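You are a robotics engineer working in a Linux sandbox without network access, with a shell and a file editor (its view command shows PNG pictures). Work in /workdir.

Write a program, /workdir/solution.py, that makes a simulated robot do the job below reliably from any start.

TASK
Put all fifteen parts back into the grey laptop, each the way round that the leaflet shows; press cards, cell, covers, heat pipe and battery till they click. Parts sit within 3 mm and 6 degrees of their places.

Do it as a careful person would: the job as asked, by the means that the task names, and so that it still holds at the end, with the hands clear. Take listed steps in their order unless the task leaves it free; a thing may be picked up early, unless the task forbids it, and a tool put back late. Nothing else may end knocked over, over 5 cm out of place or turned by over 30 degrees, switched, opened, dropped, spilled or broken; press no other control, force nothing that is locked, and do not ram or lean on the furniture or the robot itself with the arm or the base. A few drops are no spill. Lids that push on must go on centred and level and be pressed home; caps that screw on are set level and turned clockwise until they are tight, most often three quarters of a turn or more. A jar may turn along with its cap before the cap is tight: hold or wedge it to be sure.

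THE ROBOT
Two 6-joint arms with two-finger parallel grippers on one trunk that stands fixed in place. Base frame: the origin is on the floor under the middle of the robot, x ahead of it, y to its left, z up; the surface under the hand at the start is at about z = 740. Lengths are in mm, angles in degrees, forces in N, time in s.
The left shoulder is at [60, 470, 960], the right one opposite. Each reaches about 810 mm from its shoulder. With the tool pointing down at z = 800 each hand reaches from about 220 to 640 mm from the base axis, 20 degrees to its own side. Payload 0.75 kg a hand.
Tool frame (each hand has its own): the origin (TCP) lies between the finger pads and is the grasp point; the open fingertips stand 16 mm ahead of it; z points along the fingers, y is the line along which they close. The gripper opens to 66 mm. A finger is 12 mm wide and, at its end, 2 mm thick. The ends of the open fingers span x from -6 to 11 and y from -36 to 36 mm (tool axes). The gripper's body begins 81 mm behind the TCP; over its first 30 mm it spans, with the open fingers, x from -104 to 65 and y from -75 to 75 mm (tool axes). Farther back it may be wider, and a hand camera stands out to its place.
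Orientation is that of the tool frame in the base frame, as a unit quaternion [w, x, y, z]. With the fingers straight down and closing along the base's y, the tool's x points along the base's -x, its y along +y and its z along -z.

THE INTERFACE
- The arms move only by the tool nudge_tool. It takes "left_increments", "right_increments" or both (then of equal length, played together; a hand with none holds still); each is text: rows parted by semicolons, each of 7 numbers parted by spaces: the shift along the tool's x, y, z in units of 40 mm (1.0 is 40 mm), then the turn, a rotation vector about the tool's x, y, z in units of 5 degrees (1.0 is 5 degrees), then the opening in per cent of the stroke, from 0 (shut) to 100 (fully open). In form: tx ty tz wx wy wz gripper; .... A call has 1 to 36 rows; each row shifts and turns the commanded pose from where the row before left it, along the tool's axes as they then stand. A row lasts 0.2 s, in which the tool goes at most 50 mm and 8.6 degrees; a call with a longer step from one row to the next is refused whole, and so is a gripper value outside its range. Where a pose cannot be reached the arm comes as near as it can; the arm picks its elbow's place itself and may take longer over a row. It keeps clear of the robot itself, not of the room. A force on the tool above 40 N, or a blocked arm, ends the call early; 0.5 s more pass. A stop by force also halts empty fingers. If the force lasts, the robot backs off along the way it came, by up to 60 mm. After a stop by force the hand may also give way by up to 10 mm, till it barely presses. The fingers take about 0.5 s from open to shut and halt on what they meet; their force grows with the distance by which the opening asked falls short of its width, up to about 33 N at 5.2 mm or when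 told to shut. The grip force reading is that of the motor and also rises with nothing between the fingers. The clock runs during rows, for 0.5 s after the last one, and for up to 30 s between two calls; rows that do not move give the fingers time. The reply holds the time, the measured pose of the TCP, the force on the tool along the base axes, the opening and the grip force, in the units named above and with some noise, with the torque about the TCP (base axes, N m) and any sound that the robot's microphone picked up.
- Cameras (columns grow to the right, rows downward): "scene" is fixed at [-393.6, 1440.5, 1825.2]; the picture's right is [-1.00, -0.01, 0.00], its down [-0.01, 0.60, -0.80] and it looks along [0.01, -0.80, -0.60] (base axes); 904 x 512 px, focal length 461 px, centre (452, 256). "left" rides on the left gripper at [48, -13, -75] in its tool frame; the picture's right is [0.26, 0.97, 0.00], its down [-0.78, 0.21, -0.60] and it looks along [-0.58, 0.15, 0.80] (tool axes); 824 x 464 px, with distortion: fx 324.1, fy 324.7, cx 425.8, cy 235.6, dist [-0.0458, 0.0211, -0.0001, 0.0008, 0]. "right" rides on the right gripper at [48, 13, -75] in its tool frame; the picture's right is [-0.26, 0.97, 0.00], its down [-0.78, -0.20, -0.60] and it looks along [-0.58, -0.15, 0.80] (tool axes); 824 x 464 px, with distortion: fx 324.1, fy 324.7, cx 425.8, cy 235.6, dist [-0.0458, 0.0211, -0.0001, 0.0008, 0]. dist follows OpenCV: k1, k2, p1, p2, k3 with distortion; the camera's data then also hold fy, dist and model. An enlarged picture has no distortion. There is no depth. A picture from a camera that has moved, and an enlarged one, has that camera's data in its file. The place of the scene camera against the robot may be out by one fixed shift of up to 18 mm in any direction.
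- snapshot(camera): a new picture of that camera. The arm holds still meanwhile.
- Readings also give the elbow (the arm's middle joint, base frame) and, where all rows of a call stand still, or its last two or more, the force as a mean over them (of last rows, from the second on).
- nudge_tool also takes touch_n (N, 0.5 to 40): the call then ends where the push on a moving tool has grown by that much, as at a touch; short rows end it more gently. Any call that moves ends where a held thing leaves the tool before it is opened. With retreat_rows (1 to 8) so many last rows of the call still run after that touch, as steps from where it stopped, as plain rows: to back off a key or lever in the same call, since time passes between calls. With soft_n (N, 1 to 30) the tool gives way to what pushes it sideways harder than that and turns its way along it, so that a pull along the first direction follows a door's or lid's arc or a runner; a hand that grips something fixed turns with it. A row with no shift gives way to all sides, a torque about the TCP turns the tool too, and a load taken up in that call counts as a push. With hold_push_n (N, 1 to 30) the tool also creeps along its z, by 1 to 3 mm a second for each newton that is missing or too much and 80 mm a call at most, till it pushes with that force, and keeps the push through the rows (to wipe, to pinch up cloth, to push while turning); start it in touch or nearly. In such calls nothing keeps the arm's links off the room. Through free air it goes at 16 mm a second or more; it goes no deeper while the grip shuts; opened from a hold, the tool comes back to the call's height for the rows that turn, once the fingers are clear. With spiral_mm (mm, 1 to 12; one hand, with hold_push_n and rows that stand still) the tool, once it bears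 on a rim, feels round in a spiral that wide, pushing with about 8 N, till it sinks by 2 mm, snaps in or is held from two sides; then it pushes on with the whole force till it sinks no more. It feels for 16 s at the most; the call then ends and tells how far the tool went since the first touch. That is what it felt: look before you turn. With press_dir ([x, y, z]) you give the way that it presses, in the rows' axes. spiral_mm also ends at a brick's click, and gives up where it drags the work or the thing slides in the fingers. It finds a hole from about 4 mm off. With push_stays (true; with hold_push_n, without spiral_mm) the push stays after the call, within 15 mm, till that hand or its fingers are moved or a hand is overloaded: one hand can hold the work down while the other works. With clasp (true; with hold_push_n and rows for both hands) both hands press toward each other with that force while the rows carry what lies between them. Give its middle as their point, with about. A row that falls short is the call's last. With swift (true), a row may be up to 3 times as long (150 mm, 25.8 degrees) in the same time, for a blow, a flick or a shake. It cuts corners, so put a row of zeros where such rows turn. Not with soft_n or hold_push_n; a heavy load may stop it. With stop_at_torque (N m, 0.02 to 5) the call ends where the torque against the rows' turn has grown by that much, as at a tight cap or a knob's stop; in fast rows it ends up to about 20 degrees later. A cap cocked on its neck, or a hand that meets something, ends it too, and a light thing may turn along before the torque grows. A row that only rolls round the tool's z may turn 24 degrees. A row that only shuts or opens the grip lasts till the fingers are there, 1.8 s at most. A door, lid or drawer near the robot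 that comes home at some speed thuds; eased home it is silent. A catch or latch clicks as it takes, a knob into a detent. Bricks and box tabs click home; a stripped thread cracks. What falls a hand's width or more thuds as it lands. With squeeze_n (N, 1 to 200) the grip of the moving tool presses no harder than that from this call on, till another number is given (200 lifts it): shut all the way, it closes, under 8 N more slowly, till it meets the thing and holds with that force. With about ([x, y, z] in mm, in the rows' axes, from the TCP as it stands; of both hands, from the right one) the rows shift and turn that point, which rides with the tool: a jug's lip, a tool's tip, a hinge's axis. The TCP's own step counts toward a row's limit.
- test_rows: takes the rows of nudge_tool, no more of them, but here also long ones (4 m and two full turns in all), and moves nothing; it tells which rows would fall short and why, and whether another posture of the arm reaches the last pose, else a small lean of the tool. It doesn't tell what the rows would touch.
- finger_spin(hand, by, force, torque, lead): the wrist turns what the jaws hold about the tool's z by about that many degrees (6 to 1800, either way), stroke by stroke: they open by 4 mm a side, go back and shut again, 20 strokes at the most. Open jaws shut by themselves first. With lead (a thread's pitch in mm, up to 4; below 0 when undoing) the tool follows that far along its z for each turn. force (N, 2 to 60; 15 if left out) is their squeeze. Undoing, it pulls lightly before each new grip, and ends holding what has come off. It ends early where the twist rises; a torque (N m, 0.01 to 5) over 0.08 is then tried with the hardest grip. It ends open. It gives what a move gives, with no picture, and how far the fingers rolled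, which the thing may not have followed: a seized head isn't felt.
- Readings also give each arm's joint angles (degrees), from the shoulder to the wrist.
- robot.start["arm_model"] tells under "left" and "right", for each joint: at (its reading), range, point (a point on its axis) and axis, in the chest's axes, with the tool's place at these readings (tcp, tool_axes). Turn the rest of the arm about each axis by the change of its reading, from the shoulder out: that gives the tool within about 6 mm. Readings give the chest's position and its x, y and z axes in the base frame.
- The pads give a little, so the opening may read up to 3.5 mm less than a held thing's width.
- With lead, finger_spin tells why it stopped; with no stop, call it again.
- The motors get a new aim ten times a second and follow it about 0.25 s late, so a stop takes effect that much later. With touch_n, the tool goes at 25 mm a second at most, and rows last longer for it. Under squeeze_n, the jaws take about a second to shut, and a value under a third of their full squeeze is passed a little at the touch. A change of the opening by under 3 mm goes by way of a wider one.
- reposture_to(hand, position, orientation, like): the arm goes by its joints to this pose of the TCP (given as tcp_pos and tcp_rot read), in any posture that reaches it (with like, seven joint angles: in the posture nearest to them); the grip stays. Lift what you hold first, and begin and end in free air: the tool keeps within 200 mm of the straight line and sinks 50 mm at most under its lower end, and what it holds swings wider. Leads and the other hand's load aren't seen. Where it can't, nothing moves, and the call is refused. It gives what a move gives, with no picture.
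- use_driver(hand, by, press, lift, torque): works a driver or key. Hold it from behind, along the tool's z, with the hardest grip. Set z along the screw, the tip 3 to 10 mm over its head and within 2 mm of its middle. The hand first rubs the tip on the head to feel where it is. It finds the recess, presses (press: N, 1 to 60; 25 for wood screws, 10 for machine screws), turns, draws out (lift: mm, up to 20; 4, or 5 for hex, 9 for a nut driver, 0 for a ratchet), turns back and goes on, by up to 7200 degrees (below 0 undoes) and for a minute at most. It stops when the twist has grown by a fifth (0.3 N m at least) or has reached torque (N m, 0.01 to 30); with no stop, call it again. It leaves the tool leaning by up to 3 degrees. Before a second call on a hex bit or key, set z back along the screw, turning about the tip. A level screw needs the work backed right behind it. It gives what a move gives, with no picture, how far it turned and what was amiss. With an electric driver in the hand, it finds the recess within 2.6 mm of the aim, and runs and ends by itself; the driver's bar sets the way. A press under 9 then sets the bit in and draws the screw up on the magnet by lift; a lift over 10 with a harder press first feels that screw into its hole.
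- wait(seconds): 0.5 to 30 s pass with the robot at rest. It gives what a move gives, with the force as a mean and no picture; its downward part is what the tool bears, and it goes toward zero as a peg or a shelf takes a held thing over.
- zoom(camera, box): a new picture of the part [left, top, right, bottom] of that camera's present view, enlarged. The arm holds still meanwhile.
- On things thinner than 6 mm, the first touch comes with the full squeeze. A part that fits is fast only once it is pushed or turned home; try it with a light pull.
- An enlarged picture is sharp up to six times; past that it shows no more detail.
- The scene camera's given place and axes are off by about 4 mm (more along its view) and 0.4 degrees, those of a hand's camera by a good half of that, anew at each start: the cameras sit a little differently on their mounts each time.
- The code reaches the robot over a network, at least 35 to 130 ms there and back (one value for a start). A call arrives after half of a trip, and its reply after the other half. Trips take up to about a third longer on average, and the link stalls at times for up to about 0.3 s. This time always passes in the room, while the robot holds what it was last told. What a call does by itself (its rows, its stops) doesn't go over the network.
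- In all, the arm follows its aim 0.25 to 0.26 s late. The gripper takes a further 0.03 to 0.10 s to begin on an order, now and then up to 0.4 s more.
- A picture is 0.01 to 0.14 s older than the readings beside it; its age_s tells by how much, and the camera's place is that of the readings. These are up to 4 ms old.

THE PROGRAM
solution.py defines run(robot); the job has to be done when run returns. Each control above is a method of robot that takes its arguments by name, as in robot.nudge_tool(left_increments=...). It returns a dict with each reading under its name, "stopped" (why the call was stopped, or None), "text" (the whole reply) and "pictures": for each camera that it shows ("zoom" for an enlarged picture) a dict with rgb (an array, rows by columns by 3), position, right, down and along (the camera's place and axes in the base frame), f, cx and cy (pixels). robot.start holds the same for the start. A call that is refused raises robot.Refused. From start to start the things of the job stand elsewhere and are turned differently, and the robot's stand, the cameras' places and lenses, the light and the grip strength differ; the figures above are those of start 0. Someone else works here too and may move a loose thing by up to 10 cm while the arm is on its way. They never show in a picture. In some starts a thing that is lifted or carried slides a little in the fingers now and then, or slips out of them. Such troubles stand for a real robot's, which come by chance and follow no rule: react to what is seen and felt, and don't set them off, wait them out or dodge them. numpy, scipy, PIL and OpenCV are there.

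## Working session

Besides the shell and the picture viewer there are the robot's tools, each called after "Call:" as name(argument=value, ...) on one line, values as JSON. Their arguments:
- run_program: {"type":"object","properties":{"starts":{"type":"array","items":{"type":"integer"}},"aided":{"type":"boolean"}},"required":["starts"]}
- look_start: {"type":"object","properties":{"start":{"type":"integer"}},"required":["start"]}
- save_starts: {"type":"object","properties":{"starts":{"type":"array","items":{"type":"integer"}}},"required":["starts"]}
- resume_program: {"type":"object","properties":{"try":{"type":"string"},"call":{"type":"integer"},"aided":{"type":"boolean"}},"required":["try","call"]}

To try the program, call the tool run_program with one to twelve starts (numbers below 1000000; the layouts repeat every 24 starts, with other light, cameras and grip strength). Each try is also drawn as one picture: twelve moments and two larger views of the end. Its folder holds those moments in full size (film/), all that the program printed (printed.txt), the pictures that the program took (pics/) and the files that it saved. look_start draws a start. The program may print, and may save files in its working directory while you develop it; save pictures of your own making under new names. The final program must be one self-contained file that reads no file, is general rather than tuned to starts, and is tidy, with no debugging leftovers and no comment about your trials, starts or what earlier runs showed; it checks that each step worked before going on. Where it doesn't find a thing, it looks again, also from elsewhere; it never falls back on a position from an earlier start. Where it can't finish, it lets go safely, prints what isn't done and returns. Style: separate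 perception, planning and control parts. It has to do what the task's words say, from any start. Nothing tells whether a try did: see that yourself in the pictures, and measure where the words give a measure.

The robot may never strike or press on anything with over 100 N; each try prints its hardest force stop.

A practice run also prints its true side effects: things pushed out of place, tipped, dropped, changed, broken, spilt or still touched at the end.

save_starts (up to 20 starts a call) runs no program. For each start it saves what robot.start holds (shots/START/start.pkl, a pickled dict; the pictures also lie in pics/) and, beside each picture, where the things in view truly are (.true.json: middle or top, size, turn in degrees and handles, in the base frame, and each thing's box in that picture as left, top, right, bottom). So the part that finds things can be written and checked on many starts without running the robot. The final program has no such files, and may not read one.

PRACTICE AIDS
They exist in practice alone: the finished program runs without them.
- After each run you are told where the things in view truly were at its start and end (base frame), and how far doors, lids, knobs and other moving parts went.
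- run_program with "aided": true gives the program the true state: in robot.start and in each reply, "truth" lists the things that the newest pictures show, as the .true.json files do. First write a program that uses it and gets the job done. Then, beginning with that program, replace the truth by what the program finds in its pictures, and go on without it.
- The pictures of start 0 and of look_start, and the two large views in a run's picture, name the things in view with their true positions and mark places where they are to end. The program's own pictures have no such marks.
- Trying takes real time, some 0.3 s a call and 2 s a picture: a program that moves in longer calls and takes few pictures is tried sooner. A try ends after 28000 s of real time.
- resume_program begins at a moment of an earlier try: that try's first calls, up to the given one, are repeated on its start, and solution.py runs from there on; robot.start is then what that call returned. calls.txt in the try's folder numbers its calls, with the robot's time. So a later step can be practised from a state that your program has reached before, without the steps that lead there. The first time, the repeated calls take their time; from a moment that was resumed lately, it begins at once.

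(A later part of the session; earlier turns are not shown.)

```bash
cd /workdir; grep -A22 "== bay 0 " runs/017_start47/notes.txt | head -30 | cut -c1-240; grep -A150 "== bay 13" runs/017_start47/notes.txt | grep -E "PICK|LIES|landed|land at|!!|held gap|heard|discover|==|lean" | head -70 | cut -c1-220
```

```text
 114.7 #46 == bay 0 speaker state 1
 120.6 #48     sight 18 0.14 309 [30.04 13.03  0.26] [-0.04 -0.22 -0.15] at [800.5 455.7 740.3] tilt 0.2
 120.6 #48 !! speaker: the speaker is no longer where it was
 130.4 #51   discover [19] 1 [('speaker', 839, 474, 168)] missing []
 130.4 #51 !! speaker: the speaker or its bay is out of reach
 133.4 #53   discover [20] 1 [('speaker', 837, 473, 169)] missing []
 133.4 #53 !! speaker: the speaker or its bay is out of reach
 136.2 #55   discover [21] 1 [('speaker', 837, 473, 169)] missing []
 136.2 #55 !! speaker: the speaker or its bay is out of reach
 138.9 #57   discover [22] 1 [('speaker', 837, 473, 169)] missing []
 138.9 #57 !! speaker: the speaker or its bay is out of reach
 141.6 #59   discover [23] 1 [('speaker', 837, 473, 169)] missing []
 141.6 #59 !! speaker: the speaker or its bay is out of reach
 144.3 #61   discover [24] 1 [('speaker', 837, 473, 169)] missing []
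 144.3 #61 !! speaker: the speaker or its bay is out of reach
 146.9 #63   discover [25] 1 [('speaker', 837, 473, 168)] missing []
 146.9 #63 !! speaker: the speaker or its bay is out of reach
 149.5 #65   discover [26] 1 [('speaker', 837, 473, 169)] missing []
 149.5 #65 !! speaker: the speaker or its bay is out of reach
 149.5 #65 == FAILED 0
 149.5 #65 == bay 1 speaker state 2
 154.5 #67   discover [27] 1 [] missing ['speaker']
 156.7 #69   discover [28] 1 [] missing ['speaker']
--
1002.1 #648 == bay 0 speaker state 16
1002.1 #648 !! speaker: the speaker or its bay is out of reach
1007.2 #650   discover [195] 2 [('speaker', 837, 473, 168)] missing ['heat pipe']
1007.2 #650 !! speaker: the speaker or its bay is out of reach
1010.4 #652   discover [196] 2 [('speaker', 837, 473, 169)] missing ['heat pipe']
1010.4 #652 !! speaker: the speaker or its bay is out of reach
 844.7 #532 == bay 13 heat pipe state 14
 844.7 #532 PICK heat pipe [359.  32. 752.] left cost 7.5 pitch 27 spin 0 width 10 at [-23.   0.   6.]
 857.7 #543   held gap 9.6 tip in part [[-28.6, 0.4, 4.8], [-19.7, 0.4, 9.3]] turn [ 0.3  0.3 -0.1]
 861.0 #545   land at [ 0.   76.73  5.08] 10
 885.9 #569     heard None stopped stopped in row 3 (left hand): the held thing left the tool; the commanded pose is now the measured one nudge_tool
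 885.9 #569 !! heat pipe: stopped in row 3 (left hand): the held thing left the tool; the commanded pose is now the measured one
 892.4 #574   discover [177] 1 [('heat pipe', 601, 56, -92)] missing []
 906.2 #582 PICK heat pipe [569.  82. 756.] left cost 8.7 pitch 32 spin 0 width 10 at [-9.  0.  7.]
 921.8 #592 PICK heat pipe [565.  88. 755.] left cost 8.5 pitch 32 spin 0 width 10 at [-9.  0.  7.]
 938.1 #601 PICK heat pipe [563.  88. 756.] left cost 8.5 pitch 32 spin 0 width 10 at [-9.  0.  7.]
 955.6 #611 PICK heat pipe [562.  88. 756.] left cost 8.4 pitch 32 spin 0 width 10 at [-9.  0.  7.]
 959.7 #613 !! heat pipe: the heat pipe is no longer where it was
 959.7 #613 == FAILED 13
 959.7 #613 == bay 14 battery state 15
 959.7 #613 PICK battery [339. 392. 743.] left cost 0.0 pitch 14 spin 0 width 56 at [2. 0. 4.]
 973.9 #625   held gap 55.7 tip in part [[-3.0, 0.0, 2.7], [6.6, 0.4, 5.4]] turn [-0.4 -1.5  1.8]
 978.2 #627   land at [  0.  -70.    2.6] 0
 987.6 #637   landed [0.63 0.68 2.66] [-0.3  -1.45  0.64] 
 992.0 #640   LIES battery [ 0.22 -0.51  1.11] [-0.17  0.2  -0.15] 
 997.8 #644     heard snap stopped None nudge_tool
 998.8 #645     lean 0 [  1.85 -69.8   14.2 ] [1.1, -0.5, 6.6]
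1002.1 #648   LIES battery [-0.11  0.45 -0.92] [-0.08 -0.02 -0.07] latched
1002.1 #648 == done 14
1002.1 #648 == bay 0 speaker state 16
1002.1 #648 !! speaker: the speaker or its bay is out of reach
1007.2 #650   discover [195] 2 [('speaker', 837, 473, 168)] missing ['heat pipe']
1007.2 #650 !! speaker: the speaker or its bay is out of reach
1010.4 #652   discover [196] 2 [('speaker', 837, 473, 169)] missing ['heat pipe']
1010.4 #652 !! speaker: the speaker or its bay is out of reach
1013.6 #654   discover [197] 2 [('speaker', 837, 473, 169)] missing ['heat pipe']
1013.6 #654 !! speaker: the speaker or its bay is out of reach
1016.8 #656   discover [198] 2 [('speaker', 837, 473, 169)] missing ['heat pipe']
1016.8 #656 !! speaker: the speaker or its bay is out of reach
1020.0 #658   discover [199] 2 [('speaker', 837, 473, 169)] missing ['heat pipe']
1020.0 #658 !! speaker: the speaker or its bay is out of reach
1023.4 #660   discover [200] 2 [('speaker', 837, 473, 169)] missing ['heat pipe']
1023.4 #660 !! speaker: the speaker or its bay is out of reach
1026.6 #662   discover [201] 2 [('speaker', 837, 473, 169)] missing ['heat pipe']
1026.6 #662 !! speaker: the speaker or its bay is out of reach
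1029.8 #664   discover [202] 2 [('speaker', 837, 473, 169)] missing ['heat pipe']
1029.8 #664 !! speaker: the speaker or its bay is out of reach
1029.8 #664 == FAILED 0
1029.8 #664 == bay 13 heat pipe state 17
1035.2 #666   discover [203] 2 [('heat pipe', 595, 61, -90)] missing ['speaker']
1048.2 #673 PICK heat pipe [555.  76. 755.] left cost 7.9 pitch 27 spin 0 width 10 at [-23.   0.   6.]
1050.6 #675 !! heat pipe: the heat pipe is no longer where it was
1053.4 #677   discover [206] 2 [('heat pipe', 594, 61, -90)] missing ['speaker']
1067.7 #685 PICK heat pipe [562.  88. 756.] left cost 8.0 pitch 27 spin 0 width 10 at [-23.   0.   6.]
1084.7 #694 PICK heat pipe [562.  88. 756.] left cost 8.0 pitch 27 spin 0 width 10 at [-23.   0.   6.]
1103.8 #705 PICK heat pipe [562.  88. 756.] left cost 8.0 pitch 27 spin 0 width 10 at [-23.   0.   6.]
1123.2 #716 == FAILED 13
1129.3 #718 !! not fitted: speaker, heat pipe
```

```bash
cd /workdir; ls; ls runs | tail -30; wc -l src/*; cat src/70_job.py
```

```text
dev
pics
runs
shots
solution.py
src
src_014
start0
013_start11
013_start20
014_start13
014_start14
014_start16
014_start18
014_start2
014_start22
014_start23
014_start3
014_start4
014_start5
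014_start6
014_start8
015_start16
016_start22
016_start23
016_start4
017_start26
017_start28
017_start29
017_start36
017_start37
017_start38
017_start40
017_start41
017_start42
017_start45
017_start46
017_start47
   78 src/00_head.py
  181 src/10_models.py
   48 src/20_kin.py
  258 src/30_vision.py
   64 src/35_calib.py
  200 src/40_scene.py
  146 src/50_plan.py
  272 src/55_grasp.py
  160 src/60_control.py
  404 src/70_job.py
 1811 total

# ---------------------------------------------------------------- the job

TIP = FINGERTIP.mean(0)
ATTEMPTS, LANDINGS = 9, 5
HOVER, SINK = 4.5, 1.5     # how far above its guides a part is lined up, and how far below its seat it is sent
PRESSES = (6, 12, 17)      # N
SPOTS = [(u, v) for u in range(-490, 491, 140) for v in (-150, 20, 190)]    # of a close search, from the laptop


def weighing(height, tilt, yaw):
    """Weights for Arm.creep: what an error in height (per mm) and in tilt and yaw (per degree) counts for."""
    return np.diag([1, 1, height, tilt, tilt, yaw])


def corners_of(model):
    return np.vstack([prism.corners() for prism in model.prisms])


def deviation(model, wanted, found):
    """How far a part is from a pose: sideways and upward (mm), and turned and tilted (degrees)."""
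    error = inv(wanted) @ found
    return norm(error[:2, 3]), error[2, 3], abs(wrap(yaw_of(error), model.period)) if model.period else 0.0, tilt_of(error)


def beneath(bay):
    """The bays whose parts this one's covers."""
    return [lower for lower in BAYS[:BAYS.index(bay)] if overlap(Part(lower.model, lower.seat), Part(bay.model, bay.seat))]


class Job:
    def __init__(self, robot):
        self.link = Link(robot)
        self.arms = {side: Arm(self.link, side) for side in ('right', 'left')}
        self.scene, self.busy = None, self.arms['left']

    # ---- getting about

    def travel(self, arm, end, load=()):
        """Take an arm to a posture, clear of what is known; load: points on what it holds, in the tool's frame."""
        if self.scene is None:
            return arm.go(end)
        fingers = np.vstack(finger_pieces(arm.opening, [FINGERTIP]))
        arm.follow(route(arm.side, arm.joints, end, Relief(self.scene), np.vstack([fingers, *load]), 30.0 if load else 42.0))

    def travel_to(self, arm, tool, load=()):
        self.travel(arm, nearest_posture(arm.side, tool, inverse(arm.side, tool), TIP), load)

    def back_off(self, arm):
        """Lift the hand off whatever it is at."""
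        for _ in range(3):
            try:
                if apply(arm.tool, TIP)[2] < PEDESTAL + 35:
                    arm.reach(shift(z=30) @ arm.tool, TIP, 8, free=not arm.halted)
                return arm.regain()
            except Trouble as trouble:
                print(f'backing off: {trouble}')

    def park(self, arm):
        outward = -SENSE[arm.side]
        self.travel(arm, viewpoint(arm.side, arm.mount, [400, outward * 520, LAPTOP_LEVEL], 330, -outward * 75))

    def use(self, side):
        """The arm of that side, once the other one is out of its way."""
        if self.busy is not self.arms[side]:
            self.park(self.busy)
        self.busy = self.arms[side]
        return self.busy

    # ---- looking round

    def overlook(self, side, target, distance, heading, load=()):
        """A wide picture of a place, or None if that arm cannot get there."""
        for swerve in (0, 25, -25, 60, -60):
            q = viewpoint(side, self.arms[side].mount, target, distance, heading + swerve)
            if q is not None and (self.scene is None or Relief(self.scene).crowding(forward(side, q), STROKE) == 0):
                self.travel(self.use(side), q, load)
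                return self.busy.look(WIDE_FRAME)
        return None

    def survey(self):
        """Find the laptop, calibrate both arms on it, and find the leaflet and the parts."""
        for y in (40, -90, 170):
            view = self.overlook('right', [500, y, LAPTOP_LEVEL], 450, 165)
            first = find_laptop(view, shift(520, y, LAPTOP_LEVEL) @ turn(z=-90))
            if first.support > 0.6:
                break
        else:
            raise Trouble('the laptop is not in sight')
        scene, marks, sweeps = Scene(first.pose), [view], []
        for side in self.arms:
            outward = -SENSE[side]
            for u, v, distance, swing in ((0, -110, 380, 180), (50, -30, 260, 90), (50, -30, 260, -90), (0, -30, 300, -40)):
                target = apply(scene.level, [-outward * u, v, 0])
                marks.append(self.overlook(side, target, distance, bearing(side, target) + outward * swing))
            for u, v, heading in ((220, 170, 180), (250, 0, 80), (420, 0, 80)):
                sweeps.append(self.overlook(side, apply(scene.level, [-outward * u, v, 0]), 450, -outward * heading))
        marks, sweeps, self.scene = [view for view in marks if view], [view for view in sweeps if view], scene
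        self.calibrate(marks, sweeps)
        scene.surroundings = surroundings_of(scene.level, find_leaflet(marks + sweeps, scene.laptop))
        scene.discover(marks, [HEAT_PIPE])
        scene.discover(sweeps, scene.wanted())
        self.seek(scene.wanted(), self.busy.tool[:3, 3])

    def calibrate(self, marks, others):
        for arm in self.arms.values():
            calibrate_mount(arm, [view for view in marks + others if view.arm is arm])
        sightings = []
        for view in marks:
            view.locate()
            seen = find_laptop(view, self.scene.level, extent=(70, 70), swing=9)
            if seen.support > 0.6:
                sightings.append((view, inv(view.camera) @ seen.pose))
        self.scene.laptop, _ = calibrate_joints(list(self.arms.values()), sightings, self.scene.level)
        for view in marks + others:
            view.locate()

    def seek(self, models, near):
        """Look from closer at one place after another, the nearest first, till no part of these kinds is missing."""
        scene = self.scene
        spots = [np.r_[near[:2], BOARD]] + [apply(scene.level, [u, v, -5]) for u, v in SPOTS]
        for spot in sorted(spots, key=lambda spot: norm(spot[:2] - near[:2])):
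            for side in sorted(self.arms, key=lambda side: norm(spot - SHOULDER[side]) - 150 * (self.arms[side] is self.busy)):
                if not set(models) & set(scene.wanted()):
                    return
                if view := self.overlook(side, spot, 320, SENSE[side] * 85):
                    scene.discover([view], scene.wanted())
                    break

    def refind_laptop(self, arm, held=()):
        """Look for the laptop from above; held: what is in the hand, as (model, pose). Tells whether it was found."""
        scene, load = self.scene, [apply(tool_part, corners_of(model)) for model, tool_part in held]
        for u in (0, -90, 90):
            target = apply(scene.level, [u, -20, 0])
            if view := self.overlook(arm.side, target, 380, bearing(arm.side, target) - SENSE[arm.side] * 90, load):
                covers = scene.covers() + [(model, view.tool @ tool_part) for model, tool_part in held]
                seen = find_laptop(view, scene.level, scene.laptop_prisms(), (130, 130), 30, covers)
                if seen.support > TRUSTED:
                    scene.laptop = seen.pose
                    return True
        return False

    def measure(self, arm, model, guess, doubt):
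        """The pose of a part that lies below the hand."""
        return trusted(model, sight(arm.look(), model, guess, doubt))

    def check_hold(self, arm, model, held):
        """Measure the part in the hand and the laptop below it in one picture; returns how the part is held."""
        view = arm.look()
        found = trusted(model, sight_held(view, model, held))
        self.scene.track_laptop(view, [(model, found)])
        return inv(view.tool) @ found

    def inspect(self, arm, part):
        """Measure a part that lies in the laptop; returns its pose in the laptop's frame."""
        scene, view = self.scene, arm.look()
        found = trusted(part.model, sight(view, part.model, scene.laptop @ inv(scene.level) @ part.pose, 2.5))
        scene.track_laptop(view, [(part.model, found)])
        part.pose = scene.settled(found)
        return inv(scene.laptop) @ found

    # ---- handling a part

    def approach(self, errand, side, part_tool, opening):
        """Bring the open hand over the part and see how it lies; None if it has moved so as to call for a new plan."""
        scene, arm, part = self.scene, self.use(side), errand.part
        arm.opening = opening
        self.travel_to(arm, shift(z=40) @ errand.start @ part_tool)
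        view = arm.look()
        lying = identify(view, part.model, part.pose)
        if lying is None:
            raise Trouble(f'the {part.model.name} is no longer where it was')
        if scene.in_laptop(lying[:3, 3]):
            with contextlib.suppress(Trouble):
                scene.track_laptop(view, [(part.model, lying)])
        aside, _, turned, _ = deviation(part.model, part.pose, lying)
        part.pose = scene.settled(lying)
        return lying if aside < 14 and turned < 10 else None

    def grip(self, arm, model, lying, pick):
        """Come down round the part, take it and lift it; returns its pose in the tool's frame."""
        hold, part_tool = pick.grasp.hold, pick.part_tool
        above = shift(z=model.size[2] - hold.height + 5)
        arm.reach(above @ lying @ part_tool, TIP)
        lying = self.measure(arm, model, lying, 2.5)
        arm.creep(above @ lying @ part_tool, TIP, weighing(0.25, 0.4, 0.3), 1.5)
        arm.reach(shift(z=0.7) @ lying @ part_tool, TIP, 5)
        lying = self.measure(arm, model, lying, 1.5)
        arm.creep(lying @ part_tool, TIP, weighing(2, 0.4, 0.3), 2.0, 3)
        miss = inv(arm.tool) @ lying @ part_tool
        held = shift(miss[0, 3], 0, miss[2, 3]) @ turn(y=rotvec(miss)[1]) @ inv(pick.grasp.part_tool())
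        arm.set_opening(0, 4)
        if not hold.width - 4 < arm.gap < hold.width + 4:
            raise Trouble(f'the fingers missed the {model.name}')
        arm.reach(shift(z=22) @ arm.tool, TIP, 8)
        view = arm.look()
        seen = sight_held(view, model, held)
        return inv(view.tool) @ seen.pose if backing(model, seen) > TRUSTED else held

    def land(self, arm, model, held, standing, entry):
        """Set the held part down at a pose in the laptop's frame; it is to be centred from entry mm above that."""
        scene, lever = self.scene, math.radians(min(model.radius, 80))

        def hovering():
            tool = scene.laptop @ shift(z=entry) @ standing @ inv(held)
            return raised(arm.side, nearest_posture(arm.side, tool, arm.joints, held[:3, 3]), HOVER)

        arm.go(hovering(), 12)
        held = self.check_hold(arm, model, held)
        for attempt in range(LANDINGS):
            if attempt:
                arm.rise(entry + HOVER + SINK)
            weights = weighing(1, 0.35 * lever, lever)
            down = weights @ jacobian(arm.side, arm.joints, held[:3, 3])[:, 1]
            weights = (np.eye(6) - 0.8 * np.outer(down, down) / (down @ down)) @ weights
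            arm.creep(forward(arm.side, hovering()), held[:3, 3], weights, 0.6, 8)
            arm.rise(-(inv(scene.laptop @ standing) @ arm.tool @ held)[2, 3] - SINK, free=False)
            if self.link.latched:
                return
            held = self.check_hold(arm, model, held)
            error = inv(scene.laptop @ standing) @ arm.tool @ held
            if np.abs(error[:2, 3]).max() + lever * deviation(model, np.eye(4), error)[2] < 1.6 + 0.3 * attempt:
                return

    def let_go(self, arm, width):
        arm.set_opening(width + 5)
        arm.reach(shift(z=25) @ arm.tool, TIP, 8)

    def carry(self, errand, arm, held, width):
        """Bring the held part over its bay or a stopover; returns which, and how the part is held by then."""
        model = errand.model
        for _ in range(3):
            put = errand.best_put(arm.side, inv(held), width)
            if put.lying is None:
                raise Trouble(f'the {model.name} cannot be set down as it is held')
            self.travel_to(arm, shift(z=28) @ self.scene.laptop @ put.standing @ inv(held), [apply(held, corners_of(model))])
            before, held = held, self.check_hold(arm, model, held)
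            if norm(pose_error(before, held, np.zeros(3))) < 4:
                break
        return put, held

    def deliver(self, errand, arm, held, width):
        """Set the held part down in its bay or at a stopover and let go of it; returns which."""
        model, bay = errand.model, errand.bay
        for left in (2, 1, 0):
            try:
                put, held = self.carry(errand, arm, held, width)
                self.link.latched = False
                entry = max(post.high for post in bay.guides) - bay.seat[2, 3] - 0.8 if put.final else 2
                self.land(arm, model, held, put.standing, entry)
                self.let_go(arm, width)
                return put
            except Trouble as trouble:
                if not arm.holds(width):
                    raise
                print(f'{model.name}: {trouble}')
                self.back_off(arm)
                if left and self.refind_laptop(arm, [(model, held)]):
                    errand = Errand(self.scene, errand.part, bay)
        self.travel_to(arm, shift(z=25) @ errand.start @ inv(held), [apply(held, corners_of(model))])
        arm.reach(errand.start @ inv(held), TIP, 5, free=False)
        self.let_go(arm, width)
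        raise Trouble(f'the {model.name} had to be put back')

    def touch_down(self, arm, tool):
        """Set the shut fingertips on something, with the tool at this pose."""
        arm.opening = 0
        self.travel_to(arm, shift(z=25) @ tool)
        over = raised(arm.side, nearest_posture(arm.side, tool, arm.joints, TIP), 6)
        arm.go(over, 10)
        arm.creep(forward(arm.side, over), TIP, weighing(0.5, 0.1, 0.1), 1.5)
        arm.rise(tool[2, 3] - arm.tool[2, 3] - 2, free=False)

    def press(self, errand, lying):
        """Press on a part in its bay, harder and harder till it clicks."""
        touch = best_touch(errand, self.busy)
        if touch.cost == math.inf:
            return
        arm = self.use(touch.side)
        try:
            self.touch_down(arm, self.scene.laptop @ lying @ touch.part_tool)
            for force in PRESSES:
                if not self.link.latched:
                    arm.lean(force, TIP)
            arm.lean(0, TIP, 0)
        except Trouble as trouble:
            print(f'pressing the {errand.model.name}: {trouble}')
        self.back_off(arm)
        arm.set_opening(STROKE)

    def drag(self, errand, touch):
        """Draw a part that is hard to grip where it lies a little way with the fingertips."""
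        lying = self.approach(errand, touch.side, touch.part_tool, STROKE)
        if lying is not None:
            arm = self.busy
            self.touch_down(arm, lying @ touch.part_tool)
            arm.stroke(touch.move[:3, 3], PRESSES[0], TIP)
            errand.part.pose = touch.move @ errand.part.pose
            self.back_off(arm)

    def draw_laptop_nearer(self):
        """Pinch the laptop's rim and draw it a little toward the robot if its far bays are hard to reach."""
        scene, haul = self.scene, best_haul(self.scene)
        if haul is None:
            return
        arm = self.use(haul.side)
        arm.opening = jaws_for(LAPTOP.holds[0]) + 3
        try:
            for height in (40, 18):
                self.travel_to(arm, shift(z=height) @ scene.laptop @ haul.part_tool)
                scene.track_laptop(arm.look(), [])
            tool = scene.laptop @ haul.part_tool
            arm.creep(shift(z=18) @ tool, TIP, weighing(0.25, 0.4, 0.3), 1.5)
            arm.reach(tool, TIP, 5)
            arm.creep(tool, TIP, weighing(1, 0.3, 0.3), 2.0, 2)
            arm.set_opening(0, 4)
            arm.haul(haul.move @ arm.tool, TIP)
        except Trouble as trouble:
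            print(f'drawing the laptop nearer: {trouble}')
        self.free_hand(arm)
        self.refind_laptop(arm)

    # ---- one bay after another

    def seat(self, part, bay):
        """See how a part that was set down lies; in its bay it is pressed if need be and counted as seated."""
        scene = self.scene
        for presses_left in (2, 1, 0):
            lying = self.inspect(self.busy, part)
            aside, high, turned, tilt = deviation(part.model, bay.seat, lying)
            if self.link.latched or not (presses_left and bay.clicks and aside < 3 and turned < 6):
                break
            self.press(Errand(scene, part, bay), lying)
        if (self.link.latched if bay.clicks else high < 2.2 and tilt < 3) and aside < 2.4 and turned < 4.5:
            scene.loose.remove(part)
            scene.seated[bay] = shift(*lying[:2, 3], bay.seat[2, 3]) @ turn(z=yaw_of(lying))

    def fetch(self, part, bay, tried, attempt):
        """Move a part one stage toward its bay, and seat it if it gets there."""
        scene, errand = self.scene, Errand(self.scene, part, bay)
        pick = errand.best_pick(tried)
        if errand.badly_placed(pick, 14 + 3 * attempt) and (touch := best_drag(errand, self.busy)):
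            return self.drag(errand, touch)
        if pick.side is None:
            raise Trouble(f'the {part.model.name} or its bay is out of reach')
        lying = self.approach(errand, pick.side, pick.part_tool, errand.widest_jaws(pick))
        if lying is None or Errand(scene, part, bay).crowding(pick) > errand.crowding(pick) + 5:
            return
        tried.append(pick)
        held = self.grip(self.busy, part.model, lying, pick)
        scene.loose.remove(part)
        put = self.deliver(errand, self.busy, held, pick.grasp.hold.width)
        part.pose = scene.level @ put.lying
        scene.loose.append(part)
        self.seat(part, bay)

    def refit(self, bay):
        """Try to fill a bay."""
        scene, tried, near = self.scene, [], self.scene.laptop[:3, 3]
        for attempt in range(ATTEMPTS):
            if bay in scene.seated:
                return
            self.seek([bay.model], near)
            parts = [part for part in scene.loose if part.model is bay.model]
            if not parts:
                return print(f'no {bay.model.name} is in sight')
            part = max(parts, key=lambda part: 1e3 * scene.in_laptop(part.pose[:3, 3])
                       + np.sign(bay.seat[0, 3]) * apply(inv(scene.laptop), part.pose[:3, 3])[0])
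            try:
                self.fetch(part, bay, tried, attempt)
            except Trouble as trouble:
                print(f'{bay.model.name}: {trouble}')
                near = part.pose[:3, 3] if part in scene.loose else apply(self.busy.tool, TIP)
                scene.loose = [other for other in scene.loose if other is not part]
                self.free_hand(self.busy)

    def free_hand(self, arm):
        if arm.opening == 0:
            arm.set_opening(arm.gap + 8)
        self.back_off(arm)
        arm.opening = STROKE

    def refit_all(self):
        """Fill the bays in their order, none before those beneath it; what is left gets a second turn."""
        for bay in BAYS * 2:
            if all(lower in self.scene.seated for lower in beneath(bay)):
                self.refit(bay)


def run(robot):
    job = Job(robot)
    try:
        job.survey()
        job.draw_laptop_nearer()
        job.refit_all()
    except Trouble as trouble:
        print(f'giving up: {trouble}')
    try:
        job.free_hand(job.busy)
        job.park(job.busy)
    except Trouble as trouble:
        print(f'withdrawing: {trouble}')
    left = [bay.model.name for bay in BAYS if job.scene is None or bay not in job.scene.seated]
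    print('not fitted: ' + ', '.join(left) if left else 'all fifteen parts are fitted')
```

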